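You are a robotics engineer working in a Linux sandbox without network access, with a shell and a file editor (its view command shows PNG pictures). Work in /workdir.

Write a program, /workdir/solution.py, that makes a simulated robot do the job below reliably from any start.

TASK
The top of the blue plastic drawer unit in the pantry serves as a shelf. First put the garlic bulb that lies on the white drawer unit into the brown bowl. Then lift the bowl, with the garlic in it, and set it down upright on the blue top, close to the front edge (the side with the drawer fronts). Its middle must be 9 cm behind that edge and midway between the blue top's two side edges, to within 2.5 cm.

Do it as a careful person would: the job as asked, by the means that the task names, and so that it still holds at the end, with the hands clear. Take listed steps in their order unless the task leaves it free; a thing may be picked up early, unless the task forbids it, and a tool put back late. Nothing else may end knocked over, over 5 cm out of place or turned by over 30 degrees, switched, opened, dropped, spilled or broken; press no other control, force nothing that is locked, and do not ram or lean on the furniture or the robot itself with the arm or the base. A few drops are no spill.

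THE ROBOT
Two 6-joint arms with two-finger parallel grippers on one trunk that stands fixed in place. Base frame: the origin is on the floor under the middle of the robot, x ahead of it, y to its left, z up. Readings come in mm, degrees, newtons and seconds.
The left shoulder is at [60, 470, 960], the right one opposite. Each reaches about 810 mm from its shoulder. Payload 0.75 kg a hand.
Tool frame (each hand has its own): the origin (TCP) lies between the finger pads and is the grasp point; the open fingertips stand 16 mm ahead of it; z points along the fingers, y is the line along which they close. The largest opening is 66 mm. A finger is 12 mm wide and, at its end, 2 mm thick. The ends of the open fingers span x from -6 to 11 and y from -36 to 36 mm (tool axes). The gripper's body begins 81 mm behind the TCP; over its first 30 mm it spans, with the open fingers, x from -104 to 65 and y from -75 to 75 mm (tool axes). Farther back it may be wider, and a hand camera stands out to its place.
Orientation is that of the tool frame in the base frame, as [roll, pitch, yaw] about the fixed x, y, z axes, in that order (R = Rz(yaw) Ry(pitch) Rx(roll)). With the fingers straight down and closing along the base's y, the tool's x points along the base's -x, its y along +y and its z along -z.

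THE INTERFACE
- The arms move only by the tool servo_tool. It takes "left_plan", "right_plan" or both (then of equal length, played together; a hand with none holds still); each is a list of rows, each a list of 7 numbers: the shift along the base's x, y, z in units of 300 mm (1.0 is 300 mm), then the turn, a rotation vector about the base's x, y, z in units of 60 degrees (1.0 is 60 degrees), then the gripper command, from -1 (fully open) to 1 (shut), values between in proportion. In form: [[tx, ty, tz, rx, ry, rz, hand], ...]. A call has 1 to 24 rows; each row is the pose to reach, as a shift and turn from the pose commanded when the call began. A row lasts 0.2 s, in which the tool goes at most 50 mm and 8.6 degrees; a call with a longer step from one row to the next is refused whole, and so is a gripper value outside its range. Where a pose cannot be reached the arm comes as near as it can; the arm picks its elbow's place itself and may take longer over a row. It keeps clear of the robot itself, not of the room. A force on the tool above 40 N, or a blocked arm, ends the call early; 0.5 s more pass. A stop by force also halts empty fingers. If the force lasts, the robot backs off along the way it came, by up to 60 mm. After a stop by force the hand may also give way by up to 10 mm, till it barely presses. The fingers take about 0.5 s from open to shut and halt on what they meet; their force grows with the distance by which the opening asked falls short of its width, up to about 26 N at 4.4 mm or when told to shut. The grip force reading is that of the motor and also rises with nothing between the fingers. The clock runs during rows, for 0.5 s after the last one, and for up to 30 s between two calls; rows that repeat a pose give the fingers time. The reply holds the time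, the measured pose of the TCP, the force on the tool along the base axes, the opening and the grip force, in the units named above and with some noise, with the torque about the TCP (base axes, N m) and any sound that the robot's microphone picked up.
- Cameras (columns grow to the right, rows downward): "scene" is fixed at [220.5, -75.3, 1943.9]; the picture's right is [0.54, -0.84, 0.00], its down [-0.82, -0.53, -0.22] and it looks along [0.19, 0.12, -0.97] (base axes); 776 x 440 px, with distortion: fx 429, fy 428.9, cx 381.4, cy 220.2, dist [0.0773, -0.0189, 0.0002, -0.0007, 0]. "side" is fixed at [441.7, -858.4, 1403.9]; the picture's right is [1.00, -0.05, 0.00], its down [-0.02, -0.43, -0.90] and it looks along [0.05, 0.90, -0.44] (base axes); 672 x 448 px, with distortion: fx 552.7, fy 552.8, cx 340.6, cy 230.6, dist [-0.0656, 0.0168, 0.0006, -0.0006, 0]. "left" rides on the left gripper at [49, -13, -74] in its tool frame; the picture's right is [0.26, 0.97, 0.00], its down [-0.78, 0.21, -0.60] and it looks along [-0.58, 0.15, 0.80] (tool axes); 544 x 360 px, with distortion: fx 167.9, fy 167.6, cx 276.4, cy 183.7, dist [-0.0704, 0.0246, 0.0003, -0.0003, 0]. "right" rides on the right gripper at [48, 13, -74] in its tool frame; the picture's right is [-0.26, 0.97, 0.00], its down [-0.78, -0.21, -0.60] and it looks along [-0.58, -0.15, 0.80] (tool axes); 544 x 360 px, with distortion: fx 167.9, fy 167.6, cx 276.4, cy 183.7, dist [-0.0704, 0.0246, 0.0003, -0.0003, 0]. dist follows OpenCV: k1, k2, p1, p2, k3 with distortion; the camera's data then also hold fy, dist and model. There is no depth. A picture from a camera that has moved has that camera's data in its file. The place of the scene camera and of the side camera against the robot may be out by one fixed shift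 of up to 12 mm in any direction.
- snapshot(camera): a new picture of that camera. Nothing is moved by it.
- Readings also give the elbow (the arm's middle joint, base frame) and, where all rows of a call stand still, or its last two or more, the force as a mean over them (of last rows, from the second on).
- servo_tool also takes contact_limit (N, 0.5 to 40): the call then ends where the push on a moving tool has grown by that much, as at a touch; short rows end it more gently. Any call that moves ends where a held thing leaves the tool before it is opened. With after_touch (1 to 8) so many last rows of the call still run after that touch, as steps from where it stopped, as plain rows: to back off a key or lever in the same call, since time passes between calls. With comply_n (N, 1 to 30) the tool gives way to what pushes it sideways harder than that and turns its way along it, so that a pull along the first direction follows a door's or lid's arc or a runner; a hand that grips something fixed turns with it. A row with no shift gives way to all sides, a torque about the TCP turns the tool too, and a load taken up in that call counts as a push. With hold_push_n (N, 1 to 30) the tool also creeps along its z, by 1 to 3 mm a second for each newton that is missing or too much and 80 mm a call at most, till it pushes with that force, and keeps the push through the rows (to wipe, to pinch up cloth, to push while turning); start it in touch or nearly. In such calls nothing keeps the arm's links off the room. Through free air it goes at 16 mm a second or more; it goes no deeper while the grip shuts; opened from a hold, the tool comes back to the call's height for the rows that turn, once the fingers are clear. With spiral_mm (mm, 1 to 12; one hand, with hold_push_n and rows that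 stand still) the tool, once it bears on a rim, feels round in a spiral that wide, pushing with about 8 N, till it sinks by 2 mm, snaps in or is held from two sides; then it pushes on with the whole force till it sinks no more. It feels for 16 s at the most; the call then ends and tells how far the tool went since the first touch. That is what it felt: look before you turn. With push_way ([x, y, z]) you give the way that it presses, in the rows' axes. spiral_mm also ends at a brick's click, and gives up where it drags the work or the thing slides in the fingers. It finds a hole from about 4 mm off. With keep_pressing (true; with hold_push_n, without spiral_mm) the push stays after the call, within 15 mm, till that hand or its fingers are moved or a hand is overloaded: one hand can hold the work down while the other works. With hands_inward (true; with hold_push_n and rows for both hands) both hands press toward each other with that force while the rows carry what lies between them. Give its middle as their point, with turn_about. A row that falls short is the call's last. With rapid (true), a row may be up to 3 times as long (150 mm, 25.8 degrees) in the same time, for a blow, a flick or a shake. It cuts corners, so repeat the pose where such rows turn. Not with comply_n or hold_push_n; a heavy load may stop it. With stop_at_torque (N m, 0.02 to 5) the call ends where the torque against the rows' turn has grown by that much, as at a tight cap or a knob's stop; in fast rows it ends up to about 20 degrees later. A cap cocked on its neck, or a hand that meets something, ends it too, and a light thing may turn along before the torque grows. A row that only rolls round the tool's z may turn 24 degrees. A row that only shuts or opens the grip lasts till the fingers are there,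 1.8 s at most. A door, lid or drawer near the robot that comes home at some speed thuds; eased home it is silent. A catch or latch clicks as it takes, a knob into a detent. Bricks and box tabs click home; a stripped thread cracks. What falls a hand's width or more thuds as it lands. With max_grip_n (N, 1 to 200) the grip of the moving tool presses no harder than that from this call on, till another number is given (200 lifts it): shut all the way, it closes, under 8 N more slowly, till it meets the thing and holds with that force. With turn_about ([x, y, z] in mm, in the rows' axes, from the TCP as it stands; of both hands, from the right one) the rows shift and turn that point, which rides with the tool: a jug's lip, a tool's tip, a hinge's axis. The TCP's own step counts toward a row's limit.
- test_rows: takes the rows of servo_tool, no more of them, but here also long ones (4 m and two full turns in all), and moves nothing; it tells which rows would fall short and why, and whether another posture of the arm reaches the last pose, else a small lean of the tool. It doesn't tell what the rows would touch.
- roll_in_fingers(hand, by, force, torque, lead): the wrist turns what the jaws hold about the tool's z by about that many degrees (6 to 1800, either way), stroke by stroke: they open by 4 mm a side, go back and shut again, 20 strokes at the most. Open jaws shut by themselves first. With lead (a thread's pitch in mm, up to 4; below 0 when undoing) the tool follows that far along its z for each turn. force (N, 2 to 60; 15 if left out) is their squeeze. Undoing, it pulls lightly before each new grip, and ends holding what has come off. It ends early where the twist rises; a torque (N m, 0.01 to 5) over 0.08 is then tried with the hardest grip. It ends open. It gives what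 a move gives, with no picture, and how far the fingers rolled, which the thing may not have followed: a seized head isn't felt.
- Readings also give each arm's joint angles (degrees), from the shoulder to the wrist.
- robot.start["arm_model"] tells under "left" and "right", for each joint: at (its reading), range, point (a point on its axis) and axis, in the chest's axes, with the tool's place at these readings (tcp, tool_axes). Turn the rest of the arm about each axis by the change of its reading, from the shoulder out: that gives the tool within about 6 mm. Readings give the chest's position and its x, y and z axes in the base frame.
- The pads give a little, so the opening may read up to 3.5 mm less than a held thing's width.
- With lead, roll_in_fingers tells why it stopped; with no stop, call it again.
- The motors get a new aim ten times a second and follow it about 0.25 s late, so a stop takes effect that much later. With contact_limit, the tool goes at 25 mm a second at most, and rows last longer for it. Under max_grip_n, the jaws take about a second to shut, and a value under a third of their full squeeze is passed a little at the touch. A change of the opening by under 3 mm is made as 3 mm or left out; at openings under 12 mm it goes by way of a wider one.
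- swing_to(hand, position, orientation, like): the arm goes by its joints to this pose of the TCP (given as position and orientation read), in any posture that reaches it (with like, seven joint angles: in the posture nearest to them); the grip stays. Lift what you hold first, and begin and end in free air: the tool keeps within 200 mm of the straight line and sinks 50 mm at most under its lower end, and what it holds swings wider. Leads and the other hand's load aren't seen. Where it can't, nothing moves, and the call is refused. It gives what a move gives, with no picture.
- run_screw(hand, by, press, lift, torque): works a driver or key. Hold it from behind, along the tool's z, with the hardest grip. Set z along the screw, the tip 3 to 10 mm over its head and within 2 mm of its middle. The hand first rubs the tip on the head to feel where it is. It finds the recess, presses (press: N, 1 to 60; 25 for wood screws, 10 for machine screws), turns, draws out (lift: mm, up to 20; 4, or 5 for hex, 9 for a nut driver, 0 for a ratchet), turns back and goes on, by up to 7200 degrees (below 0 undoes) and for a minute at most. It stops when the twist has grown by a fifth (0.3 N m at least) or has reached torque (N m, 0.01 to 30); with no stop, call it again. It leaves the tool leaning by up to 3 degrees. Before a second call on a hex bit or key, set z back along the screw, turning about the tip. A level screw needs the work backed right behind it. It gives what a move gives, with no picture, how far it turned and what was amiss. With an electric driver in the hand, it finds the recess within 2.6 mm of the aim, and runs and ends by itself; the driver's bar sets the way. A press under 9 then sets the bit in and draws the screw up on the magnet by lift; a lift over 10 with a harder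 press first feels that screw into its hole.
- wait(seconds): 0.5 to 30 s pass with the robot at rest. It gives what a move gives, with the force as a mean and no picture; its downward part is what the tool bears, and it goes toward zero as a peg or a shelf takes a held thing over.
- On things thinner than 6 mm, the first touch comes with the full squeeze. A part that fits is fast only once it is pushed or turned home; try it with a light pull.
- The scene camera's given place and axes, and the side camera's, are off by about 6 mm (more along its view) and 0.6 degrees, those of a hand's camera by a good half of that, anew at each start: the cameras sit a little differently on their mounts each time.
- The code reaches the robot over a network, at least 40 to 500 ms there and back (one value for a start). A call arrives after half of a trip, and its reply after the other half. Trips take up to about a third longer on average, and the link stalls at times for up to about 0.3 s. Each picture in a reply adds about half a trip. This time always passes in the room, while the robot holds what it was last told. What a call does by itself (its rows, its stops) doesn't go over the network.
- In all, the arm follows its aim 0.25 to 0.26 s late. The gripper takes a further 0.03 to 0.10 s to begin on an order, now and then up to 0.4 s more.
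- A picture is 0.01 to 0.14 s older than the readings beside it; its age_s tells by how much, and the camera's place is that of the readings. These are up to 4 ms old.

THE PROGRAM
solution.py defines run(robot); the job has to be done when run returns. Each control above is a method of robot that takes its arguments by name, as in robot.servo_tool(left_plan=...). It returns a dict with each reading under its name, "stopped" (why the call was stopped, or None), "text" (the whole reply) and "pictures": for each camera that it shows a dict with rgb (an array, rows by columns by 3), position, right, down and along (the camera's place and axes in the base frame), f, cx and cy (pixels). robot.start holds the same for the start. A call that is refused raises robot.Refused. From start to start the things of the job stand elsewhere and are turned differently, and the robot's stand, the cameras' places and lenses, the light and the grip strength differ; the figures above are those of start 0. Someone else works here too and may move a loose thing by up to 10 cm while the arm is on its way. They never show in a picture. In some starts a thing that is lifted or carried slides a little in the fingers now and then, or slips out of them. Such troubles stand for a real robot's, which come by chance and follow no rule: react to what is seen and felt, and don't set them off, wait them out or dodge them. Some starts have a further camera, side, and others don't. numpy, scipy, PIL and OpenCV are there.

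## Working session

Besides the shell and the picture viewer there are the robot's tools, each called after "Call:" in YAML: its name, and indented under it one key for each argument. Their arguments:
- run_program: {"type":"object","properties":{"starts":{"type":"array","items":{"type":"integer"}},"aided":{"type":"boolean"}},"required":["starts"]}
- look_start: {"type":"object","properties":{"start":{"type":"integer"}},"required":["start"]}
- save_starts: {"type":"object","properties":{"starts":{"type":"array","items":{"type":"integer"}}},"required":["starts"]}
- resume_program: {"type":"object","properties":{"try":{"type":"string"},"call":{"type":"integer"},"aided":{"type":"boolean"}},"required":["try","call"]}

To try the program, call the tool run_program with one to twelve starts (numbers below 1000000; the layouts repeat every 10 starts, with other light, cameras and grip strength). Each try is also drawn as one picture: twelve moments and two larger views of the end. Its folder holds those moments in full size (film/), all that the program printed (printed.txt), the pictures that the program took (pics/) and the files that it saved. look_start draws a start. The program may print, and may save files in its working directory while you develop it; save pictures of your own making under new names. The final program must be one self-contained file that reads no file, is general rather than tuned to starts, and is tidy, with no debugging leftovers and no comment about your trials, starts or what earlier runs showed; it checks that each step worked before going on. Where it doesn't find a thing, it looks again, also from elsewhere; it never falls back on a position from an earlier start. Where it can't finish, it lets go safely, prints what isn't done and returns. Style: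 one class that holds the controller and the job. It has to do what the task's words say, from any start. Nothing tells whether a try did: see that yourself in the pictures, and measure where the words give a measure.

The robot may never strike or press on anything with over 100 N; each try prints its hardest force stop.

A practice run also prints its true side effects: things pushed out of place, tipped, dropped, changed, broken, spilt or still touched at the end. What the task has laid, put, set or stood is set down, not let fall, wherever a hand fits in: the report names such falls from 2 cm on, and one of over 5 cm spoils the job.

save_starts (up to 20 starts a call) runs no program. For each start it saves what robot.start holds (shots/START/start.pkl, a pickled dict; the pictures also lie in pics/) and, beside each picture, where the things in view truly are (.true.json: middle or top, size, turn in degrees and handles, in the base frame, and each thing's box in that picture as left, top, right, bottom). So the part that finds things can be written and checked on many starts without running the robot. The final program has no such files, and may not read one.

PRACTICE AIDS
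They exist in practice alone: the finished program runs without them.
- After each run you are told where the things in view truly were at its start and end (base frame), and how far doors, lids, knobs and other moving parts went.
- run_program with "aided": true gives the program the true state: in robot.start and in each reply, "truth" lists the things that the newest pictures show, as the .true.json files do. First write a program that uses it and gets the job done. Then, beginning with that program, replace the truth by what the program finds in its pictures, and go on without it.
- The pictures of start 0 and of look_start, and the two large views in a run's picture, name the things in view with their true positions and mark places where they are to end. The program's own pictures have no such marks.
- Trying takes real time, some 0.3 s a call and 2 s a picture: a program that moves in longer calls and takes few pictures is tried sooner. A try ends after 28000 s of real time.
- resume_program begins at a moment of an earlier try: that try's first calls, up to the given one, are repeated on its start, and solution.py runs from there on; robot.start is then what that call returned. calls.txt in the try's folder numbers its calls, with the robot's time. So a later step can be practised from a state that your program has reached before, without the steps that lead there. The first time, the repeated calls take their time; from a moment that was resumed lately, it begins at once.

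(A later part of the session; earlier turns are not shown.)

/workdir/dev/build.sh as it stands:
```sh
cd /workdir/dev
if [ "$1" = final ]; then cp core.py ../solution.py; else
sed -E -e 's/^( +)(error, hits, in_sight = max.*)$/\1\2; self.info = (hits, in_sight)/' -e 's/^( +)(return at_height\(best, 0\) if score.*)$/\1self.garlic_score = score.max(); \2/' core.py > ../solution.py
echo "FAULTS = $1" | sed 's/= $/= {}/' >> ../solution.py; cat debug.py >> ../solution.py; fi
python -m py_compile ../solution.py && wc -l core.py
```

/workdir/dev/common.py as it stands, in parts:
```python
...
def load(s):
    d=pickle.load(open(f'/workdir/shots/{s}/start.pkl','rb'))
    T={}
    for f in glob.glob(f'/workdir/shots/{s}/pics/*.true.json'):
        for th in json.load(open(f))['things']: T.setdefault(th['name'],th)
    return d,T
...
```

Call:
run_program:
  starts: [120,121,122,123,124,126,127,128]
  aided: true

```text
start 120: the program ran to its end; ended at 81 s after 51 calls; force stops 0; side effects: garlic was dropped, not set down; garlic bulb was let fall 7 cm into its place; picture: runs/012_start120/film.png
truly, at the start (base frame, mm): garlic bulb middle [602.0, 263.0, 898.0], turned 59.0 degrees; dessert bowl middle [436.0, 281.0, 907.0], turned 178.0 degrees; party drawers top top [495.0, -120.0, 880.0], turned -90.0 degrees; milk powder tin middle [417.0, 224.0, 725.0], turned 106.0 degrees
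truly, at the end (base frame, mm): garlic bulb middle [400.0, -118.0, 902.0], turned 82.0 degrees; dessert bowl middle [387.0, -122.0, 907.0], turned 162.0 degrees; party drawers top top [495.0, -120.0, 880.0], turned -90.0 degrees
truly, parts that move: top drawer tower drawer slides from 0 (shut) to 304 (open) mm: -0 at the start, -0 to -0 on the way, -0 at the end; second drawer tower drawer slides from 0 (shut) to 304 (open) mm: 0 at the start, 0 to 0 on the way, 0 at the end; top party drawers party drawer slides from 0 (shut) to 304 (open) mm: 0 at the start, 0 to 0 on the way, 0 at the end; second party drawers party drawer slides from 0 (shut) to 304 (open) mm: 0 at the start, 0 to 0 on the way, 0 at the end
Trying again: the garlic is not between the fingers.
Done: the bowl stands 3 mm from its place, with the garlic in it.

start 121: the program ran to its end; ended at 153 s after 80 calls; force stops 0; side effects: none; picture: runs/012_start121/film.png
truly, at the start (base frame, mm): garlic bulb middle [672.0, 250.0, 898.0], turned 56.0 degrees; dessert bowl middle [504.0, 188.0, 907.0], turned 23.0 degrees; party drawers top top [545.0, -120.0, 880.0], turned -90.0 degrees; milk powder tin middle [467.0, 224.0, 725.0], turned 106.0 degrees; top drawer tower drawer middle [537.0, 300.0, 729.0], slid to -0.0 (shut 0.0, open 304.0); top party drawers party drawer middle [537.0, -120.0, 729.0], slid to 0.0 (shut 0.0, open 304.0); milk powder tin middle [616.0, 375.0, 725.0], turned 94.0 degrees
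truly, at the end (base frame, mm): garlic bulb middle [423.0, -125.0, 902.0], turned 94.0 degrees; dessert bowl middle [436.0, -122.0, 907.0], turned 18.0 degrees; party drawers top top [545.0, -120.0, 880.0], turned -90.0 degrees
truly, parts that move: top drawer tower drawer slides from 0 (shut) to 304 (open) mm: -0 at the start, -0 to -0 on the way, -0 at the end; top party drawers party drawer slides from 0 (shut) to 304 (open) mm: 0 at the start, 0 to 0 on the way, 0 at the end; second drawer tower drawer slides from 0 (shut) to 304 (open) mm: 0 at the start, 0 to 0 on the way, 0 at the end; second party drawers party drawer slides from 0 (shut) to 304 (open) mm: 0 at the start, 0 to 0 on the way, 0 at the end
Trying again: the bowl is not between the fingers.
Done: the bowl stands 3 mm from its place, with the garlic in it.

start 122: the program ran to its end; ended at 116 s after 73 calls; force stops 0; side effects: none; picture: runs/012_start122/film.png
truly, at the start (base frame, mm): garlic bulb middle [521.0, 219.0, 898.0], turned -132.0 degrees; dessert bowl middle [405.0, 261.0, 907.0], turned -89.0 degrees; party drawers top top [495.0, -120.0, 880.0], turned -90.0 degrees
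truly, at the end (base frame, mm): garlic bulb middle [389.0, -121.0, 902.0], turned -161.0 degrees; dessert bowl middle [388.0, -122.0, 907.0], turned -110.0 degrees; party drawers top top [495.0, -120.0, 880.0], turned -90.0 degrees
truly, parts that move: top drawer tower drawer slides from 0 (shut) to 304 (open) mm: -0 at the start, -0 to -0 on the way, -0 at the end; top party drawers party drawer slides from 0 (shut) to 304 (open) mm: 0 at the start, 0 to 0 on the way, 0 at the end; second drawer tower drawer slides from 0 (shut) to 304 (open) mm: 0 at the start, 0 to 0 on the way, 0 at the end; second party drawers party drawer slides from 0 (shut) to 304 (open) mm: 0 at the start, 0 to 0 on the way, 0 at the end
Done: the bowl stands 1 mm from its place, with the garlic in it.

start 123: the program ran to its end; ended at 104 s after 61 calls; force stops 0; side effects: none; picture: runs/012_start123/film.png
truly, at the start (base frame, mm): garlic bulb middle [647.0, 134.0, 898.0], turned -55.0 degrees; dessert bowl middle [416.0, 210.0, 907.0], turned 10.0 degrees; party drawers top top [495.0, -120.0, 880.0], turned -90.0 degrees; top party drawers party drawer middle [487.0, -120.0, 729.0], slid to 0.0 (shut 0.0, open 304.0); milk powder tin middle [417.0, 224.0, 725.0], turned 106.0 degrees
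truly, at the end (base frame, mm): garlic bulb middle [378.0, -115.0, 902.0], turned -45.0 degrees; dessert bowl middle [388.0, -122.0, 907.0], turned -16.0 degrees; party drawers top top [495.0, -120.0, 880.0], turned -90.0 degrees
truly, parts that move: top party drawers party drawer slides from 0 (shut) to 304 (open) mm: 0 at the start, 0 to 0 on the way, 0 at the end; top drawer tower drawer slides from 0 (shut) to 304 (open) mm: -0 at the start, -0 to -0 on the way, -0 at the end; second drawer tower drawer slides from 0 (shut) to 304 (open) mm: 0 at the start, 0 to 0 on the way, 0 at the end; second party drawers party drawer slides from 0 (shut) to 304 (open) mm: 0 at the start, 0 to 0 on the way, 0 at the end
Done: the bowl stands 2 mm from its place, with the garlic in it.

start 124: the program ran to its end; ended at 145 s after 85 calls; force stops 0; side effects: none; picture: runs/012_start124/film.png
truly, at the start (base frame, mm): garlic bulb middle [585.0, 205.0, 898.0], turned -135.0 degrees; dessert bowl middle [423.0, 259.0, 907.0], turned 71.0 degrees; party drawers top top [495.0, -120.0, 880.0], turned -90.0 degrees; milk powder tin middle [417.0, 224.0, 725.0], turned 106.0 degrees; top party drawers party drawer middle [487.0, -120.0, 729.0], slid to 0.0 (shut 0.0, open 304.0); top drawer tower drawer middle [487.0, 300.0, 729.0], slid to -0.0 (shut 0.0, open 304.0)
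truly, at the end (base frame, mm): garlic bulb middle [385.0, -113.0, 902.0], turned -159.0 degrees; dessert bowl middle [389.0, -117.0, 907.0], turned 44.0 degrees; party drawers top top [495.0, -120.0, 880.0], turned -90.0 degrees
truly, parts that move: top party drawers party drawer slides from 0 (shut) to 304 (open) mm: 0 at the start, 0 to 0 on the way, 0 at the end; top drawer tower drawer slides from 0 (shut) to 304 (open) mm: -0 at the start, -0 to -0 on the way, -0 at the end; second drawer tower drawer slides from 0 (shut) to 304 (open) mm: 0 at the start, 0 to 0 on the way, 0 at the end; second party drawers party drawer slides from 0 (shut) to 304 (open) mm: 0 at the start, 0 to 0 on the way, 0 at the end
Done: the bowl stands 3 mm from its place, with the garlic in it.

start 126: the program ran to its end; ended at 123 s after 77 calls; force stops 0; side effects: none; picture: runs/012_start126/film.png
truly, at the start (base frame, mm): garlic bulb middle [700.0, 313.0, 898.0], turned -114.0 degrees; dessert bowl middle [452.0, 290.0, 907.0], turned 22.0 degrees; party drawers top top [545.0, -70.0, 880.0], turned -90.0 degrees; milk powder tin middle [467.0, 274.0, 725.0], turned 106.0 degrees; top drawer tower drawer middle [537.0, 350.0, 729.0], slid to -0.0 (shut 0.0, open 304.0)
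truly, at the end (base frame, mm): garlic bulb middle [445.0, -92.0, 904.0], turned -103.0 degrees; dessert bowl middle [438.0, -70.0, 907.0], turned -9.0 degrees; party drawers top top [545.0, -70.0, 880.0], turned -90.0 degrees
truly, parts that move: top drawer tower drawer slides from 0 (shut) to 304 (open) mm: -0 at the start, -0 to -0 on the way, -0 at the end; second drawer tower drawer slides from 0 (shut) to 304 (open) mm: 0 at the start, 0 to 0 on the way, 0 at the end; top party drawers party drawer slides from 0 (shut) to 304 (open) mm: 0 at the start, 0 to 0 on the way, 0 at the end; second party drawers party drawer slides from 0 (shut) to 304 (open) mm: 0 at the start, 0 to 0 on the way, 0 at the end
Trying again: the garlic is not between the fingers.
Done: the bowl stands 1 mm from its place, with the garlic in it.

start 127: the program ran to its end; ended at 116 s after 75 calls; force stops 0; side effects: none; picture: runs/012_start127/film.png
truly, at the start (base frame, mm): garlic bulb middle [604.0, 133.0, 898.0], turned 150.0 degrees; dessert bowl middle [427.0, 249.0, 907.0], turned 88.0 degrees; party drawers top top [495.0, -120.0, 880.0], turned -90.0 degrees; top drawer tower drawer middle [487.0, 300.0, 729.0], slid to -0.0 (shut 0.0, open 304.0); milk powder tin middle [417.0, 224.0, 725.0], turned 106.0 degrees; milk powder tin middle [566.0, 375.0, 725.0], turned 94.0 degrees; milk powder tin middle [567.0, 226.0, 725.0], turned 172.0 degrees; pantry window lever middle [650.0, -685.0, 1327.0], turned to 25.0 degrees (shut 0.0, open 60.0)
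truly, at the end (base frame, mm): garlic bulb middle [383.0, -111.0, 902.0], turned 163.0 degrees; dessert bowl middle [387.0, -118.0, 907.0], turned 68.0 degrees; party drawers top top [495.0, -120.0, 880.0], turned -90.0 degrees
truly, parts that move: top drawer tower drawer slides from 0 (shut) to 304 (open) mm: -0 at the start, -0 to -0 on the way, -0 at the end; pantry window lever turns from 0 (shut) to 60 (open) degrees: 25 at the start, 25 to 25 on the way, 25 at the end; top party drawers party drawer slides from 0 (shut) to 304 (open) mm: 0 at the start, 0 to 0 on the way, 0 at the end; second drawer tower drawer slides from 0 (shut) to 304 (open) mm: 0 at the start, 0 to 0 on the way, 0 at the end; second party drawers party drawer slides from 0 (shut) to 304 (open) mm: 0 at the start, 0 to 0 on the way, 0 at the end
Trying again: the garlic is not between the fingers.
Done: the bowl stands 3 mm from its place, with the garlic in it.

start 128: the program ran to its end; ended at 136 s after 80 calls; force stops 0; side effects: none; picture: runs/012_start128/film.png
truly, at the start (base frame, mm): garlic bulb middle [660.0, 191.0, 898.0], turned -159.0 degrees; dessert bowl middle [403.0, 265.0, 907.0], turned -109.0 degrees; party drawers top top [495.0, -70.0, 880.0], turned -90.0 degrees; milk powder tin middle [417.0, 274.0, 725.0], turned 106.0 degrees; top drawer tower drawer middle [487.0, 350.0, 729.0], slid to -0.0 (shut 0.0, open 304.0); top party drawers party drawer middle [487.0, -70.0, 729.0], slid to 0.0 (shut 0.0, open 304.0)
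truly, at the end (base frame, mm): garlic bulb middle [392.0, -81.0, 902.0], turned -171.0 degrees; dessert bowl middle [390.0, -75.0, 907.0], turned -132.0 degrees; party drawers top top [495.0, -70.0, 880.0], turned -90.0 degrees; pantry window lever middle [650.0, -635.0, 1327.0], turned to 25.0 degrees (shut 0.0, open 60.0)
truly, parts that move: top drawer tower drawer slides from 0 (shut) to 304 (open) mm: -0 at the start, -0 to -0 on the way, -0 at the end; top party drawers party drawer slides from 0 (shut) to 304 (open) mm: 0 at the start, 0 to 0 on the way, 0 at the end; pantry window lever turns from 0 (shut) to 60 (open) degrees: 25 at the start, 25 to 25 on the way, 25 at the end; second drawer tower drawer slides from 0 (shut) to 304 (open) mm: 0 at the start, 0 to 0 on the way, 0 at the end; second party drawers party drawer slides from 0 (shut) to 304 (open) mm: 0 at the start, 0 to 0 on the way, 0 at the end
Trying again: the bowl is not between the fingers.
Done: the bowl stands 5 mm from its place, with the garlic in it.
```

```bash
cd /workdir; echo == 122; awk '!/ glide /' runs/012_start122/trace.txt | cut -c1-150 | sed -n 6,40p; echo == 123;  awk '!/ glide /' runs/012_start123/trace.txt | grep -E 'pick_garlic:6[12]|RAISED' | cut -c1-190 | tail -5; for s in 120 121 126 127 128; do echo == $s; grep -A4 INJECT runs/012_start$s/trace.txt | grep -v glide | cut -c1-170; done; grep -h 'let_go.* lower' runs/012_*/trace.txt | cut -c45-
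```

```text
== 122
   6.5 locate:528               move        n1 to[ 260.  400. 1130.] err[0.2 0.5 2.1] 1.0deg w65.9 g[521. 219. 898.]/0 d[405. 261. 907.]/0
   6.5 locate:531               find_bowl   776 [414.2 258.2 880. ]
   6.5 locate:536               find_garlic 776 None 0.58
   6.5 locate:530               hand_view   sh[13.3  0.8  2.1] t[ 0.8  0.3 -0.8] (120, 119) m[-1.   4.7  0.6]/53
   (hand saw None 0.19)
   6.5 locate:536               find_garlic 544 None 0.19
   9.4 locate:528               move        n1 to[ 310.  338. 1080.] err[-2.5  0.6 -3.2] 1.2deg w65.9 g[521. 219. 898.]/0 d[405. 261. 907.]/0
   9.4 locate:536               find_garlic 776 None 0.61
   9.4 locate:530               hand_view   sh[13.1 -0.3  1.6] t[ 0.5  0.1 -1. ] (111, 118) m[-0.   5.6  0.5]/55
   (hand saw None 0.17)
   9.4 locate:536               find_garlic 544 None 0.17
  12.5 locate:528               move        n1 to[ 307.9  188.  1080. ] err[ 2.6 -1.1 -4. ] 0.8deg w65.9 g[521. 219. 898.]/0 d[405. 261. 907.]/0
  12.5 locate:536               find_garlic 776 None 0.70
  12.5 locate:530               hand_view   sh[11.2 -2.4  2.7] t[ 0.5 -0.1 -0.8] (174, 184) m[-0.1  6.3  1.3]/56
   (hand saw [535.4 215.2 880. ] 0.67)
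  12.5 locate:536               find_garlic 544 None 0.67
  15.9 locate:528               move        n1 to[ 306.5   88.  1080. ] err[ 0.  -0.6 -2. ] 0.7deg w65.9 g[521. 219. 898.]/0 d[405. 261. 907.]/0
  15.9 locate:536               find_garlic 776 None 0.54
  15.9 locate:530               hand_view   sh[ 8.8 -2.4  3.9] t[ 0.4 -0.2 -0.8] (133, 130) m[-0.1  6.3  1.3]/56
  15.9 locate:536               find_garlic 544 [533.7 216.9 880. ] 0.59
  19.8 pick_garlic:616          move        n1 to[ 526.2  216.9 1020.7] err[-1.3  0.1 -2.8] 0.6deg w65.9 g[521. 219. 898.]/0 d[405. 261. 907.]/0
  19.8 pick_garlic:617          hand_view   sh[ 9.2 -2.7  3.6] t[ 0.3  0.  -1. ] (59, 60) m[0.2 4.9 1.5]/64
  19.8 pick_garlic:618          find_bowl   544 [414.4 259.1 880. ]
  19.8 pick_garlic:619          find_garlic 544 [530.  216.9 880. ] 0.72
  22.4 pick_garlic:622          move        n1 to[525.6 216.9 950.8] err[-1.4  2.4 -0.7] 0.7deg w65.9 g[521. 219. 898.]/0 d[405. 261. 907.]/0
  22.4 pick_garlic:623          hand_view   sh[ 8.6 -3.5  3.1] t[ 0.4  0.1 -1.4] (36, 39) m[0.2 4.9 1.5]/64
  22.4 pick_garlic:623          find_garlic 544 [530.7 217.6 880. ] 0.69
  24.9 pick_garlic:624          move        n1 to[530.7 217.6 901. ] err[-1.8 -0.8  1.9] 0.1deg w65.9 g[521. 219. 898.]/0 d[405. 261. 907.]/0
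  27.6 pick_garlic:625          set_jaws    (0.0, 15.0) w44.3 f13.6 g[521. 222. 898.]/0 d[405. 261. 907.]/0
  31.2 put_garlic_in_bowl:633   move        n2 to[527.5 218.9 983.9] err[-1.9 -1.8  0.3] 0.2deg w44.3 g[518. 221. 983.]/0 d[405. 261. 907.]/0
  35.3 put_garlic_in_bowl:637   move        n2 to[414.4 259.1 983.9] err[-0.1  0.9  4.4] 0.3deg w44.3 g[407. 264. 987.]/5 d[405. 261. 907.]/0
  35.3 put_garlic_in_bowl:638   hand_view   sh[ 8.8 -1.9  2.7] t[ 0.4 -0.1 -1.2] (46, 51) m[0.2 4.9 1.5]/64
  35.3 put_garlic_in_bowl:638   find_bowl   544 [411.3 258.5 880. ]
  37.9 put_garlic_in_bowl:645   move        n1 to[411.3 258.5 936.9] err[-2.   1.2  0.8] 0.3deg w44.3 g[401. 262. 936.]/5 d[405. 261. 907.]/0
  39.6 put_garlic_in_bowl:646   move        n1 to[411.3 258.5 920.9] err[-1.   0.1 -0.8] 0.3deg w44.3 g[402. 261. 919.]/5 d[405. 261. 907.]/0
== 123
  15.7 pick_garlic:622          move        n1 to[601.8 150.9 936.4] err[-0.8  1.7 -2.8] 0.3deg w65.9 g[647. 134. 898.]/0 d[416. 210. 907.]/0
  15.7 pick_garlic:623          hand_view   sh[-11.9   8.3   2.6] t[0.2 0.7 2. ] (64, 81) m[ 3.   1.1 -1.3]/64
  15.7 pick_garlic:623          find_garlic 544 [637.4 165.5 880. ] 0.85
  18.4 pick_garlic:624          move        n1 to[637.4 165.5 901. ] err[-0.2 -1.   1.6] 0.5deg w65.9 g[652. 144. 898.]/0 d[416. 210. 907.]/0
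  20.8 pick_garlic:625          set_jaws    (0.0, 15.0) w42.8 f15.4 g[654. 155. 899.]/0 d[416. 210. 907.]/0
== 120
INJECT drop garlic
put_garlic_in_bowl:637 move RAISED the garlic is not between the fingers
  25.6 let_go:332               set_jaws    (np.float64(39.0),) w38.5 f0.0 g[434. 283. 902.]/180 d[427. 283. 907.]/0
== 121
INJECT drop bowl
move_bowl:671 move RAISED the bowl is not between the fingers
== 126
INJECT drop garlic
put_garlic_in_bowl:637 move RAISED the garlic is not between the fingers
== 127
INJECT drop garlic
put_garlic_in_bowl:633 move RAISED the garlic is not between the fingers
  20.8 let_go:332               set_jaws    (np.float64(39.0),) w39.0 f0.0 g[601. 136. 898.]/0 d[427. 249. 907.]/0
== 128
INJECT drop bowl
move_bowl:671 move RAISED the bowl is not between the fingers
n6 h-2.9 g[ 399. -118.  904.]/178 d[ 387. -122.  908.]/2
n7 h-3.7 g[499. 188. 905.]/36 d[505. 188. 907.]/0
n5 h0.4 g[ 422. -124.  904.]/2 d[ 436. -122.  908.]/2
n7 h-2.9 g[404. 260. 903.]/3 d[407. 260. 907.]/0
n7 h-3.1 g[ 389. -121.  904.]/2 d[ 388. -122.  908.]/2
n6 h0.5 g[416. 211. 904.]/33 d[416. 210. 907.]/0
n5 h1.2 g[ 378. -115.  903.]/1 d[ 388. -122.  907.]/1
n6 h-0.5 g[422. 259. 903.]/9 d[424. 259. 907.]/0
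n6 h1.3 g[402. -94. 904.]/2 d[406. -97. 908.]/2
n6 h0.8 g[ 385. -113.  903.]/1 d[ 389. -117.  907.]/1
n5 h2.0 g[450. 290. 904.]/9 d[452. 290. 907.]/0
n6 h5.0 g[442. -90. 905.]/32 d[438. -70. 907.]/1
n6 h-1.0 g[430. 249. 904.]/31 d[427. 250. 907.]/0
n5 h0.7 g[ 383. -111.  902.]/0 d[ 387. -118.  907.]/0
n6 h3.9 g[410. 263. 904.]/33 d[406. 265. 907.]/0
n6 h2.7 g[392. -81. 905.]/3 d[391. -75. 909.]/3
```

```bash
cd /workdir/dev; sh build.sh; grep -n "FAULTS =" ../solution.py
```

```text
715 core.py
716:FAULTS = {}
```

Call:
run_program:
  starts: [130,131,132,133,134,135,136,137,138,139,125,129]
  aided: true

```text
start 130: the program ran to its end; ended at 95 s after 59 calls; force stops 0; side effects: none; picture: runs/013_start130/film.png
truly, at the start (base frame, mm): garlic bulb middle [602.0, 263.0, 898.0], turned 59.0 degrees; dessert bowl middle [436.0, 281.0, 907.0], turned 178.0 degrees; party drawers top top [495.0, -120.0, 880.0], turned -90.0 degrees; milk powder tin middle [417.0, 224.0, 725.0], turned 106.0 degrees; top drawer tower drawer middle [487.0, 300.0, 729.0], slid to -0.0 (shut 0.0, open 304.0); top party drawers party drawer middle [487.0, -120.0, 729.0], slid to 0.0 (shut 0.0, open 304.0); milk powder tin middle [567.0, 226.0, 725.0], turned 172.0 degrees; milk powder tin middle [566.0, 375.0, 725.0], turned 94.0 degrees
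truly, at the end (base frame, mm): garlic bulb middle [386.0, -123.0, 902.0], turned 0.0 degrees; dessert bowl middle [391.0, -125.0, 907.0], turned 141.0 degrees; party drawers top top [495.0, -120.0, 880.0], turned -90.0 degrees
truly, parts that move: top drawer tower drawer slides from 0 (shut) to 304 (open) mm: -0 at the start, -0 to -0 on the way, -0 at the end; top party drawers party drawer slides from 0 (shut) to 304 (open) mm: 0 at the start, 0 to 0 on the way, 0 at the end; second drawer tower drawer slides from 0 (shut) to 304 (open) mm: 0 at the start, 0 to 0 on the way, 0 at the end; second party drawers party drawer slides from 0 (shut) to 304 (open) mm: 0 at the start, 0 to 0 on the way, 0 at the end
Done: the bowl stands 5 mm from its place, with the garlic in it.

start 131: the program ran to its end; ended at 106 s after 65 calls; force stops 0; side effects: none; picture: runs/013_start131/film.png
truly, at the start (base frame, mm): garlic bulb middle [672.0, 250.0, 898.0], turned 56.0 degrees; dessert bowl middle [504.0, 188.0, 907.0], turned 23.0 degrees; party drawers top top [545.0, -120.0, 880.0], turned -90.0 degrees; milk powder tin middle [467.0, 224.0, 725.0], turned 106.0 degrees
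truly, at the end (base frame, mm): garlic bulb middle [449.0, -135.0, 904.0], turned 97.0 degrees; dessert bowl middle [438.0, -122.0, 907.0], turned 46.0 degrees; party drawers top top [545.0, -120.0, 880.0], turned -90.0 degrees
truly, parts that move: top drawer tower drawer slides from 0 (shut) to 304 (open) mm: -0 at the start, -0 to -0 on the way, -0 at the end; second drawer tower drawer slides from 0 (shut) to 304 (open) mm: 0 at the start, 0 to 0 on the way, 0 at the end; top party drawers party drawer slides from 0 (shut) to 304 (open) mm: 0 at the start, 0 to 0 on the way, 0 at the end; second party drawers party drawer slides from 0 (shut) to 304 (open) mm: 0 at the start, 0 to 0 on the way, 0 at the end
Done: the bowl stands 2 mm from its place, with the garlic in it.

start 132: the program ran to its end; ended at 113 s after 62 calls; force stops 0; side effects: none; picture: runs/013_start132/film.png
truly, at the start (base frame, mm): garlic bulb middle [521.0, 219.0, 898.0], turned -132.0 degrees; dessert bowl middle [405.0, 261.0, 907.0], turned -89.0 degrees; party drawers top top [495.0, -120.0, 880.0], turned -90.0 degrees; top party drawers party drawer middle [487.0, -120.0, 729.0], slid to 0.0 (shut 0.0, open 304.0)
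truly, at the end (base frame, mm): garlic bulb middle [402.0, -135.0, 904.0], turned -125.0 degrees; dessert bowl middle [386.0, -124.0, 907.0], turned -117.0 degrees; party drawers top top [495.0, -120.0, 880.0], turned -90.0 degrees
truly, parts that move: top party drawers party drawer slides from 0 (shut) to 304 (open) mm: 0 at the start, 0 to 0 on the way, 0 at the end; top drawer tower drawer slides from 0 (shut) to 304 (open) mm: -0 at the start, -0 to -0 on the way, -0 at the end; second drawer tower drawer slides from 0 (shut) to 304 (open) mm: 0 at the start, 0 to 0 on the way, 0 at the end; second party drawers party drawer slides from 0 (shut) to 304 (open) mm: 0 at the start, 0 to 0 on the way, 0 at the end
Done: the bowl stands 4 mm from its place, with the garlic in it.

start 133: the program ran to its end; ended at 132 s after 64 calls; force stops 0; side effects: none; picture: runs/013_start133/film.png
truly, at the start (base frame, mm): garlic bulb middle [647.0, 134.0, 898.0], turned -55.0 degrees; dessert bowl middle [416.0, 210.0, 907.0], turned 10.0 degrees; party drawers top top [495.0, -120.0, 880.0], turned -90.0 degrees; top party drawers party drawer middle [487.0, -120.0, 729.0], slid to 0.0 (shut 0.0, open 304.0); milk powder tin middle [417.0, 224.0, 725.0], turned 106.0 degrees; top drawer tower drawer middle [487.0, 300.0, 729.0], slid to -0.0 (shut 0.0, open 304.0)
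truly, at the end (base frame, mm): garlic bulb middle [368.0, -111.0, 902.0], turned -63.0 degrees; dessert bowl middle [388.0, -117.0, 907.0], turned -15.0 degrees; party drawers top top [495.0, -120.0, 880.0], turned -90.0 degrees
truly, parts that move: top party drawers party drawer slides from 0 (shut) to 304 (open) mm: 0 at the start, 0 to 0 on the way, 0 at the end; top drawer tower drawer slides from 0 (shut) to 304 (open) mm: -0 at the start, -0 to -0 on the way, -0 at the end; second drawer tower drawer slides from 0 (shut) to 304 (open) mm: 0 at the start, 0 to 0 on the way, 0 at the end; second party drawers party drawer slides from 0 (shut) to 304 (open) mm: 0 at the start, 0 to 0 on the way, 0 at the end
Done: the bowl stands 3 mm from its place, with the garlic in it.

start 134: the program ran to its end; ended at 104 s after 61 calls; force stops 0; side effects: none; picture: runs/013_start134/film.png
truly, at the start (base frame, mm): garlic bulb middle [585.0, 205.0, 898.0], turned -135.0 degrees; dessert bowl middle [423.0, 259.0, 907.0], turned 71.0 degrees; party drawers top top [495.0, -120.0, 880.0], turned -90.0 degrees; milk powder tin middle [417.0, 224.0, 725.0], turned 106.0 degrees; top drawer tower drawer middle [487.0, 300.0, 729.0], slid to -0.0 (shut 0.0, open 304.0); milk powder tin middle [567.0, 226.0, 725.0], turned 172.0 degrees; milk powder tin middle [566.0, 375.0, 725.0], turned 94.0 degrees
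truly, at the end (base frame, mm): garlic bulb middle [384.0, -117.0, 902.0], turned -164.0 degrees; dessert bowl middle [388.0, -119.0, 907.0], turned 43.0 degrees; party drawers top top [495.0, -120.0, 880.0], turned -90.0 degrees
truly, parts that move: top drawer tower drawer slides from 0 (shut) to 304 (open) mm: -0 at the start, -0 to -0 on the way, -0 at the end; top party drawers party drawer slides from 0 (shut) to 304 (open) mm: 0 at the start, 0 to 0 on the way, 0 at the end; second drawer tower drawer slides from 0 (shut) to 304 (open) mm: 0 at the start, 0 to 0 on the way, 0 at the end; second party drawers party drawer slides from 0 (shut) to 304 (open) mm: 0 at the start, 0 to 0 on the way, 0 at the end
Done: the bowl stands 2 mm from its place, with the garlic in it.

start 135: the program ran to its end; ended at 105 s after 60 calls; force stops 0; side effects: none; picture: runs/013_start135/film.png
truly, at the start (base frame, mm): garlic bulb middle [591.0, 320.0, 898.0], turned 90.0 degrees; dessert bowl middle [441.0, 311.0, 907.0], turned 161.0 degrees; party drawers top top [495.0, -70.0, 880.0], turned -90.0 degrees; pantry window lever middle [650.0, -635.0, 1327.0], turned to 25.0 degrees (shut 0.0, open 60.0); milk powder tin middle [417.0, 274.0, 725.0], turned 106.0 degrees
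truly, at the end (base frame, mm): garlic bulb middle [403.0, -59.0, 904.0], turned 25.0 degrees; dessert bowl middle [388.0, -73.0, 907.0], turned 132.0 degrees; party drawers top top [495.0, -70.0, 880.0], turned -90.0 degrees; pantry window lever middle [650.0, -635.0, 1327.0], turned to 25.0 degrees (shut 0.0, open 60.0)
truly, parts that move: pantry window lever turns from 0 (shut) to 60 (open) degrees: 25 at the start, 25 to 25 on the way, 25 at the end; top drawer tower drawer slides from 0 (shut) to 304 (open) mm: -0 at the start, -0 to -0 on the way, -0 at the end; second drawer tower drawer slides from 0 (shut) to 304 (open) mm: 0 at the start, 0 to 0 on the way, 0 at the end; top party drawers party drawer slides from 0 (shut) to 304 (open) mm: 0 at the start, 0 to 0 on the way, 0 at the end; second party drawers party drawer slides from 0 (shut) to 304 (open) mm: 0 at the start, 0 to 0 on the way, 0 at the end
Done: the bowl stands 3 mm from its place, with the garlic in it.

start 136: the program ran to its end; ended at 106 s after 63 calls; force stops 0; side effects: none; picture: runs/013_start136/film.png
truly, at the start (base frame, mm): garlic bulb middle [700.0, 313.0, 898.0], turned -114.0 degrees; dessert bowl middle [452.0, 290.0, 907.0], turned 22.0 degrees; party drawers top top [545.0, -70.0, 880.0], turned -90.0 degrees; milk powder tin middle [467.0, 274.0, 725.0], turned 106.0 degrees
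truly, at the end (base frame, mm): garlic bulb middle [456.0, -86.0, 904.0], turned -142.0 degrees; dessert bowl middle [440.0, -70.0, 907.0], turned -11.0 degrees; party drawers top top [545.0, -70.0, 880.0], turned -90.0 degrees
truly, parts that move: top drawer tower drawer slides from 0 (shut) to 304 (open) mm: -0 at the start, -0 to -0 on the way, -0 at the end; second drawer tower drawer slides from 0 (shut) to 304 (open) mm: 0 at the start, 0 to 0 on the way, 0 at the end; top party drawers party drawer slides from 0 (shut) to 304 (open) mm: 0 at the start, 0 to 0 on the way, 0 at the end; second party drawers party drawer slides from 0 (shut) to 304 (open) mm: 0 at the start, 0 to 0 on the way, 0 at the end
Done: the bowl stands 1 mm from its place, with the garlic in it.

start 137: the program ran to its end; ended at 92 s after 60 calls; force stops 0; side effects: none; picture: runs/013_start137/film.png
truly, at the start (base frame, mm): garlic bulb middle [604.0, 133.0, 898.0], turned 150.0 degrees; dessert bowl middle [427.0, 249.0, 907.0], turned 88.0 degrees; party drawers top top [495.0, -120.0, 880.0], turned -90.0 degrees; milk powder tin middle [417.0, 224.0, 725.0], turned 106.0 degrees; top drawer tower drawer middle [487.0, 300.0, 729.0], slid to -0.0 (shut 0.0, open 304.0); top party drawers party drawer middle [487.0, -120.0, 729.0], slid to 0.0 (shut 0.0, open 304.0); milk powder tin middle [567.0, 226.0, 725.0], turned 172.0 degrees
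truly, at the end (base frame, mm): garlic bulb middle [375.0, -117.0, 902.0], turned 152.0 degrees; dessert bowl middle [387.0, -120.0, 907.0], turned 64.0 degrees; party drawers top top [495.0, -120.0, 880.0], turned -90.0 degrees
truly, parts that move: top drawer tower drawer slides from 0 (shut) to 304 (open) mm: -0 at the start, -0 to -0 on the way, -0 at the end; top party drawers party drawer slides from 0 (shut) to 304 (open) mm: 0 at the start, 0 to 0 on the way, 0 at the end; second drawer tower drawer slides from 0 (shut) to 304 (open) mm: 0 at the start, 0 to 0 on the way, 0 at the end; second party drawers party drawer slides from 0 (shut) to 304 (open) mm: 0 at the start, 0 to 0 on the way, 0 at the end
Done: the bowl stands 2 mm from its place, with the garlic in it.

start 138: the program ran to its end; ended at 128 s after 65 calls; force stops 0; side effects: none; picture: runs/013_start138/film.png
truly, at the start (base frame, mm): garlic bulb middle [660.0, 191.0, 898.0], turned -159.0 degrees; dessert bowl middle [403.0, 265.0, 907.0], turned -109.0 degrees; party drawers top top [495.0, -70.0, 880.0], turned -90.0 degrees; top drawer tower drawer middle [487.0, 350.0, 729.0], slid to -0.0 (shut 0.0, open 304.0)
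truly, at the end (base frame, mm): garlic bulb middle [377.0, -65.0, 902.0], turned 172.0 degrees; dessert bowl middle [387.0, -69.0, 907.0], turned -134.0 degrees; party drawers top top [495.0, -70.0, 880.0], turned -90.0 degrees
truly, parts that move: top drawer tower drawer slides from 0 (shut) to 304 (open) mm: -0 at the start, -0 to -0 on the way, -0 at the end; top party drawers party drawer slides from 0 (shut) to 304 (open) mm: 0 at the start, 0 to 0 on the way, 0 at the end; second drawer tower drawer slides from 0 (shut) to 304 (open) mm: 0 at the start, 0 to 0 on the way, 0 at the end; second party drawers party drawer slides from 0 (shut) to 304 (open) mm: 0 at the start, 0 to 0 on the way, 0 at the end
Done: the bowl stands 3 mm from its place, with the garlic in it.

start 139: the program ran to its end; ended at 101 s after 61 calls; force stops 0; side effects: none; picture: runs/013_start139/film.png
truly, at the start (base frame, mm): garlic bulb middle [573.0, 178.0, 898.0], turned 127.0 degrees; dessert bowl middle [436.0, 165.0, 907.0], turned -22.0 degrees; party drawers top top [545.0, -120.0, 880.0], turned -90.0 degrees; milk powder tin middle [467.0, 224.0, 725.0], turned 106.0 degrees; top drawer tower drawer middle [537.0, 300.0, 729.0], slid to -0.0 (shut 0.0, open 304.0)
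truly, at the end (base frame, mm): garlic bulb middle [427.0, -114.0, 902.0], turned -163.0 degrees; dessert bowl middle [438.0, -118.0, 907.0], turned -42.0 degrees; party drawers top top [545.0, -120.0, 880.0], turned -90.0 degrees
truly, parts that move: top drawer tower drawer slides from 0 (shut) to 304 (open) mm: -0 at the start, -0 to -0 on the way, -0 at the end; top party drawers party drawer slides from 0 (shut) to 304 (open) mm: 0 at the start, 0 to 0 on the way, 0 at the end; second drawer tower drawer slides from 0 (shut) to 304 (open) mm: 0 at the start, 0 to 0 on the way, 0 at the end; second party drawers party drawer slides from 0 (shut) to 304 (open) mm: 0 at the start, 0 to 0 on the way, 0 at the end
Done: the bowl stands 2 mm from its place, with the garlic in it.

start 125: the program ran to its end; ended at 93 s after 60 calls; force stops 0; side effects: none; picture: runs/013_start125/film.png
truly, at the start (base frame, mm): garlic bulb middle [591.0, 320.0, 898.0], turned 90.0 degrees; dessert bowl middle [441.0, 311.0, 907.0], turned 161.0 degrees; party drawers top top [495.0, -70.0, 880.0], turned -90.0 degrees; pantry window lever middle [650.0, -635.0, 1327.0], turned to 25.0 degrees (shut 0.0, open 60.0); milk powder tin middle [417.0, 274.0, 725.0], turned 106.0 degrees
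truly, at the end (base frame, mm): garlic bulb middle [402.0, -57.0, 902.0], turned 43.0 degrees; dessert bowl middle [385.0, -70.0, 907.0], turned 132.0 degrees; party drawers top top [495.0, -70.0, 880.0], turned -90.0 degrees; pantry window lever middle [650.0, -635.0, 1327.0], turned to 25.0 degrees (shut 0.0, open 60.0)
truly, parts that move: pantry window lever turns from 0 (shut) to 60 (open) degrees: 25 at the start, 25 to 25 on the way, 25 at the end; top drawer tower drawer slides from 0 (shut) to 304 (open) mm: -0 at the start, -0 to -0 on the way, -0 at the end; second drawer tower drawer slides from 0 (shut) to 304 (open) mm: 0 at the start, 0 to 0 on the way, 0 at the end; top party drawers party drawer slides from 0 (shut) to 304 (open) mm: 0 at the start, 0 to 0 on the way, 0 at the end; second party drawers party drawer slides from 0 (shut) to 304 (open) mm: 0 at the start, 0 to 0 on the way, 0 at the end
Done: the bowl stands 4 mm from its place, with the garlic in it.

start 129: the program ran to its end; ended at 98 s after 63 calls; force stops 0; side effects: none; picture: runs/013_start129/film.png
truly, at the start (base frame, mm): garlic bulb middle [573.0, 178.0, 898.0], turned 127.0 degrees; dessert bowl middle [436.0, 165.0, 907.0], turned -22.0 degrees; party drawers top top [545.0, -120.0, 880.0], turned -90.0 degrees; milk powder tin middle [467.0, 224.0, 725.0], turned 106.0 degrees; top drawer tower drawer middle [537.0, 300.0, 729.0], slid to -0.0 (shut 0.0, open 304.0); top party drawers party drawer middle [537.0, -120.0, 729.0], slid to 0.0 (shut 0.0, open 304.0)
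truly, at the end (base frame, mm): garlic bulb middle [433.0, -118.0, 902.0], turned 128.0 degrees; dessert bowl middle [436.0, -121.0, 907.0], turned -42.0 degrees; party drawers top top [545.0, -120.0, 880.0], turned -90.0 degrees
truly, parts that move: top drawer tower drawer slides from 0 (shut) to 304 (open) mm: -0 at the start, -0 to -0 on the way, -0 at the end; top party drawers party drawer slides from 0 (shut) to 304 (open) mm: 0 at the start, 0 to 0 on the way, 0 at the end; second drawer tower drawer slides from 0 (shut) to 304 (open) mm: 0 at the start, 0 to 0 on the way, 0 at the end; second party drawers party drawer slides from 0 (shut) to 304 (open) mm: 0 at the start, 0 to 0 on the way, 0 at the end
Done: the bowl stands 2 mm from its place, with the garlic in it.
```

```bash
cd /workdir; python - <<'E'
import glob,pickle,numpy as np
np.set_printoptions(precision=0,suppress=True)
for d in sorted(glob.glob('runs/013_*')):
    L=pickle.load(open(d+'/log.pkl','rb'))['log']
    g=[];b=[];tl=[];w=[];F=[]
    for e in L:
        T=e['T']
        if e['cam'] or 'garlic bulb' not in T: continue
        s=e['state']; F.append(np.linalg.norm(s['left_force']))
        if e['tag'].startswith('put_garlic_in_bowl:637'): g.append(T['garlic bulb']['centre'][2]-18.5-933)
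        if e['tag'].startswith('move_bowl'):
            B=T['dessert bowl']; b.append(B['centre'][2]-907); tl.append(B['tilt']); w.append(s['left_width'])
    print(d[-3:],'garlic clear %.0f'%min(g),'bowl min h %.0f'%min(b),'tilt',max(tl),'w',min(w),'Fmax %.0f'%max(F))
E
grep -h 'let_go.* lower' runs/013_*/trace.txt | cut -c45- | paste - -; grep -E 'find_(bowl|garlic)' runs/013_start131/trace.txt | head -8 | cut -c1-110;  grep -E 'find_(bowl|garlic)' runs/013_start138/trace.txt | head -8 | cut -c1-110
```

```text
125 garlic clear 32 bowl min h 19 tilt 4 w 2.0 Fmax 24
129 garlic clear 28 bowl min h 17 tilt 1 w 1.9 Fmax 30
130 garlic clear 32 bowl min h 19 tilt 2 w 3.0 Fmax 27
131 garlic clear 28 bowl min h 2 tilt 3 w 2.1 Fmax 32
132 garlic clear 34 bowl min h 17 tilt 4 w 3.2 Fmax 30
133 garlic clear 32 bowl min h 10 tilt 5 w 1.7 Fmax 32
134 garlic clear 32 bowl min h 11 tilt 1 w 1.9 Fmax 33
135 garlic clear 32 bowl min h 20 tilt 6 w 2.2 Fmax 27
136 garlic clear 20 bowl min h 16 tilt 2 w 1.9 Fmax 27
137 garlic clear 32 bowl min h 16 tilt 3 w 3.1 Fmax 27
138 garlic clear 22 bowl min h 16 tilt 2 w 2.0 Fmax 27
139 garlic clear 28 bowl min h 19 tilt 1 w 2.0 Fmax 29
n6 h-1.0 g[442. 311. 903.]/8 d[442. 311. 907.]/0	n6 h-0.9 g[402. -56. 904.]/3 d[385. -69. 909.]/3
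n7 h-2.3 g[433. 167. 902.]/0 d[436. 165. 907.]/0	n5 h0.0 g[ 433. -118.  903.]/0 d[ 436. -121.  907.]/0
n5 h1.8 g[438. 279. 904.]/15 d[437. 281. 907.]/0	n6 h-3.0 g[ 386. -123.  903.]/1 d[ 391. -125.  907.]/1
n6 h-0.1 g[528. 201. 904.]/35 d[527. 199. 907.]/0	n5 h13.1 g[ 457. -114.  907.]/35 d[ 438. -120.  910.]/4
n7 h-3.0 g[404. 262. 902.]/0 d[405. 261. 907.]/0	n6 h0.1 g[ 408. -133.  906.]/33 d[ 387. -123.  908.]/3
n6 h-1.8 g[409. 208. 904.]/36 d[417. 209. 907.]/0	n6 h3.8 g[ 368. -112.  903.]/2 d[ 388. -117.  908.]/2
n6 h0.6 g[421. 259. 903.]/7 d[424. 259. 907.]/0	n5 h2.7 g[ 384. -118.  903.]/1 d[ 388. -120.  907.]/1
n6 h-1.1 g[441. 310. 904.]/9 d[442. 311. 907.]/0	n5 h-1.1 g[403. -58. 905.]/38 d[388. -73. 908.]/2
n5 h10.7 g[457. 289. 904.]/31 d[453. 290. 907.]/0	n6 h1.3 g[457. -86. 906.]/34 d[440. -71. 908.]/3
n5 h1.8 g[427. 246. 904.]/27 d[428. 249. 907.]/0	n5 h0.6 g[ 375. -118.  902.]/0 d[ 388. -120.  907.]/0
n6 h0.9 g[407. 262. 904.]/33 d[404. 265. 907.]/0	n7 h-1.2 g[377. -64. 904.]/2 d[387. -69. 908.]/2
n6 h-1.1 g[435. 165. 904.]/32 d[437. 165. 907.]/0	n5 h-0.2 g[ 428. -115.  903.]/1 d[ 438. -119.  907.]/1
   8.8 locate:531               find_bowl   776 [508.6 190.  880. ]
   8.8 locate:536               find_garlic 776 [676.  250.3 880. ] 0.78
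  13.1 pick_garlic:618          find_bowl   544 None
  13.1 pick_garlic:618          find_bowl   776 [562.9 205.5 880. ]
  13.1 pick_garlic:619          find_garlic 544 [688.2 253.7 880. ] 0.69
  15.6 pick_garlic:618          find_bowl   544 [566.4 199.9 880. ]
  15.6 pick_garlic:619          find_garlic 544 [676.9 255.  880. ] 0.75
  18.1 pick_garlic:623          find_garlic 544 [677.5 258.7 880. ] 0.88
   7.7 locate:531               find_bowl   776 [399.5 262.1 880. ]
   7.7 locate:536               find_garlic 776 [657.5 189.7 880. ] 0.72
  12.8 pick_garlic:618          find_bowl   544 None
  12.8 pick_garlic:618          find_bowl   776 [399.  260.9 880. ]
  12.8 pick_garlic:619          find_garlic 544 [656.2 201.7 880. ] 0.79
  16.6 pick_garlic:623          find_garlic 544 [649.9 199.  880. ] 0.70
  36.0 put_garlic_in_bowl:638   find_bowl   544 [397.3 262.4 880. ]
  62.5 locate:531               find_bowl   776 [400.3 262.7 880. ]
```

```bash
cd /workdir; awk '!/ glide / || /lower/ || /move_bowl/' runs/013_start131/trace.txt | cut -c1-175 | sed -n '8,200p' | grep -v 'let_go:33[5-9]'
```

```text
  13.1 pick_garlic:616          move        n1 to[637.4 296.3 996.1] err[ -3.9  -0.2 -15.8] 2.3deg w66.1 g[672. 250. 898.]/0 d[558. 203. 907.]/0
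  13.1 pick_garlic:617          hand_view   sh[10.4  4.2  1. ] t[ 3.3 -1.7 -2.9] (38, 73) m[-0.9 -2.5 -3.5]/60
  13.1 pick_garlic:618          find_bowl   544 None
  13.1 pick_garlic:618          find_bowl   776 [562.9 205.5 880. ]
  13.1 pick_garlic:619          find_garlic 544 [688.2 253.7 880. ] 0.69
  15.6 pick_garlic:616          move        n1 to[ 646.4  288.8 1001.1] err[ 3.5 -1.2  5.7] 1.4deg w66.1 g[672. 250. 898.]/0 d[558. 203. 907.]/0
  15.6 pick_garlic:617          hand_view   sh[ 5.3  3.4 -0.4] t[ 4.4 -1.4 -4.2] (53, 74) m[-0.9 -2.5 -3.5]/60
  15.6 pick_garlic:618          find_bowl   544 [566.4 199.9 880. ]
  15.6 pick_garlic:619          find_garlic 544 [676.9 255.  880. ] 0.75
  18.1 pick_garlic:622          move        n1 to[652.3 275.7 939.3] err[-3.7 -0.3 -5.8] 1.0deg w66.1 g[672. 250. 898.]/0 d[554. 200. 919.]/21
  18.1 pick_garlic:623          hand_view   sh[ 4.2  3.4 -1. ] t[ 4.7 -1.2 -4.4] (20, 31) m[-0.9 -2.5 -3.5]/60
  18.1 pick_garlic:623          find_garlic 544 [677.5 258.7 880. ] 0.88
  20.6 pick_garlic:624          move        n1 to[677.5 258.7 901. ] err[-0.9  0.9  0.3] 0.2deg w66.1 g[672. 250. 898.]/0 d[569. 206. 927.]/51
  22.9 pick_garlic:625          set_jaws    (0.0, 15.0) w44.4 f12.9 g[670. 248. 899.]/0 d[557. 203. 925.]/37
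  26.4 put_garlic_in_bowl:633   move        n2 to[670.3 264.8 982.3] err[-1.9 -0.9 -1.6] 0.7deg w44.4 g[662. 254. 978.]/1 d[528. 198. 907.]/0
  30.8 put_garlic_in_bowl:637   move        n2 to[566.4 199.9 982.3] err[-0.4  2.5  2.2] 0.6deg w44.4 g[563. 195. 985.]/25 d[528. 198. 907.]/0
  30.8 put_garlic_in_bowl:638   hand_view   sh[ 4.2 -2.2  1. ] t[ 4.  -1.7 -4.2] (28, 31) m[-0.9 -2.5 -3.5]/60
  30.8 put_garlic_in_bowl:638   find_bowl   544 [530.9 202.3 880. ]
  32.9 put_garlic_in_bowl:637   move        n1 to[530.9 202.3 982.3] err[-1.5  0.1 -1.4] 0.5deg w44.4 g[526. 202. 979.]/31 d[528. 198. 907.]/0
  32.9 put_garlic_in_bowl:638   hand_view   sh[ 6.4 -1.2  0.7] t[ 3.5 -2.4 -4. ] (42, 44) m[-0.9 -2.5 -3.5]/60
  32.9 put_garlic_in_bowl:638   find_bowl   544 [532.  200.4 880. ]
  35.2 put_garlic_in_bowl:645   move        n1 to[532.  200.4 935.3] err[-4.   1.4  3.6] 0.3deg w44.4 g[522. 200. 937.]/32 d[528. 198. 907.]/0
  36.9 put_garlic_in_bowl:646   move        n1 to[532.  200.4 919.3] err[ 1.   0.9 -1.1] 0.5deg w44.4 g[528. 199. 917.]/32 d[528. 198. 907.]/0
  38.1 lower:306                glide       err[-0.1  0.4 -0.9] F[3.0, -2.1, 5.9]
  38.1 lower:306                move        n1 to[532.9 201.3 914.3] err[-0.1  0.4 -0.9] 0.0deg w44.4 g[527. 200. 912.]/32 d[528. 198. 907.]/0
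  39.6 lower:309                glide       err[ 0.1  1.2 -0.7] F[0.6, -0.8, 4.5]
  41.2 lower:309                glide       err[0.  0.1 1.5] F[2.5, -2.1, 5.4]
  42.7 lower:309                glide       err[ 1.7 -0.3  3.2] F[8.3, -5.7, 11.7]
  44.2 lower:309                glide       err[ 0.6 -0.3  3.5] F[9.4, -6.1, 14.6]
  45.1 let_go:329               lower       n6 h-0.1 g[528. 201. 904.]/35 d[527. 199. 907.]/0
  46.4 let_go:332               set_jaws    (np.float64(56.4),) w56.3 f0.1 g[515. 202. 903.]/0 d[527. 199. 907.]/0
  55.2 locate:528               move        n1 to[ 260.  400. 1130.] err[-1.6 -0.7 10.8] 1.6deg w66.1 g[515. 202. 902.]/0 d[527. 199. 907.]/0
  55.2 locate:531               find_bowl   776 [531.7 201.3 880. ]
  55.2 locate:536               find_garlic 776 [517.  208.7 880. ] 0.95
  57.0 pick_bowl:651            set_jaws    (34.0,) w33.9 f0.1 g[515. 202. 902.]/0 d[527. 199. 907.]/0
  64.4 pick_bowl:655            move        n2 to[450.4 247.6 998. ] err[ 1.8  1.6 -4. ] 1.6deg w33.9 g[515. 202. 902.]/0 d[527. 199. 907.]/0
  64.4 pick_bowl:656            hand_view   sh[4.8 1.4 0.3] t[ 4.  -2.7 -4.7] (112, 120) m[-0.9 -2.5 -3.5]/60
  64.4 pick_bowl:656            find_bowl   544 [530.9 202.8 880. ]
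  66.5 pick_bowl:660            move        n1 to[463.1 241.3 964.5] err[-3.6 -0.5 -1.2] 0.5deg w33.9 g[515. 202. 902.]/0 d[527. 199. 907.]/0
  66.5 pick_bowl:661            hand_view   sh[ 3.4 -0.3  0.3] t[ 4.  -2.8 -4.9] (98, 108) m[-0.9 -2.5 -3.5]/60
  66.5 pick_bowl:661            find_bowl   544 [530.6 202.4 880. ]
  69.0 pick_bowl:662            move        n1 to[480.5 230.9 921. ] err[ 2.8 -0.3 -1.2] 0.6deg w33.9 g[516. 201. 902.]/0 d[527. 199. 907.]/0
  70.5 pick_bowl:663            set_jaws    (0.0, 200.0) w2.8 f23.2 g[522. 204. 904.]/3 d[532. 203. 909.]/3
  72.4 move_bowl:669            glide       err[-0.7  1.5  0.7] F[0.2, -0.2, -10.5]
  72.4 move_bowl:669            move        n1 to[480.5 230.9 941.8] err[-0.7  1.5  0.7] 0.3deg w2.4 g[552. 211. 919.]/23 d[532. 205. 921.]/3
  74.7 move_bowl:671            glide       err[ 0.1 -1.4 -0.3] F[-11.9, 10.0, -2.7]
  77.0 move_bowl:671            glide       err[-1.9  1.  -2.4] F[-11.4, 13.2, -3.4]
  77.0 move_bowl:671            glide       err[-1.9  1.  -2.4] F[-11.4, 13.2, -3.4]
  79.3 move_bowl:671            glide       err[ 0.9  0.2 -2.6] F[-13.5, 16.9, -4.3]
  81.8 move_bowl:671            glide       err[ 0.2 -0.8 -2.6] F[-15.3, 22.8, -5.0]
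  81.8 move_bowl:671            glide       err[ 0.2 -0.8 -2.6] F[-15.3, 22.8, -5.0]
  81.8 move_bowl:671            glide       err[ 0.2 -0.8 -2.6] F[-15.3, 22.8, -5.0]
  81.8 move_bowl:671            move        n4 to[412.5 -70.7 941.8] err[ 0.2 -0.8 -2.6] 0.3deg w2.1 g[ 468. -118.  910.]/35 d[ 449. -124.  913.]/3
  81.8 move_bowl:674            find_bowl   776 [ 455.6 -122.   880. ]
  83.8 move_bowl:677            glide       err[ 0.8  1.5 -6.5] F[18.4, -25.8, 2.2]
  83.8 move_bowl:677            move        n1 to[401.1 -68.5 941.8] err[ 0.8  1.5 -6.5] 1.2deg w2.1 g[ 457. -112.  905.]/34 d[ 438. -119.  909.]/3
  83.8 move_bowl:674            find_bowl   776 [ 445.  -117.9  880. ]
  85.4 lower:306                glide       err[-1.1  0.3  4.8] F[11.1, -16.7, 9.7]
  85.4 lower:306                move        n1 to[402.  -67.1 928.8] err[-1.1  0.3  4.8] 0.9deg w2.1 g[ 456. -112.  906.]/34 d[ 437. -119.  909.]/3
  86.9 lower:309                glide       err[ 0.3 -0.6  3.6] F[7.2, -10.4, 9.1]
  88.4 lower:309                glide       err[ 0.4 -0.4  4. ] F[4.1, -4.3, 9.6]
  89.9 lower:309                glide       err[ 1.  -1.6  3.6] F[7.1, -9.8, 14.8]
  90.8 let_go:329               lower       n5 h13.1 g[ 457. -114.  907.]/35 d[ 438. -120.  910.]/4
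  92.3 let_go:332               set_jaws    (np.float64(34.0),) w33.9 f0.1 g[ 449. -135.  904.]/31 d[ 438. -122.  907.]/0
 105.4 locate:528               move        n2 to[ 260.  400. 1130.] err[-0.8  2.1  6. ] 1.1deg w66.1 g[ 449. -135.  904.]/31 d[ 438. -122.  907.]/0
 105.4 locate:531               find_bowl   776 [ 442.8 -120.5  880. ]
 105.4 locate:536               find_garlic 776 [ 448.3 -132.   880. ] 0.95
```

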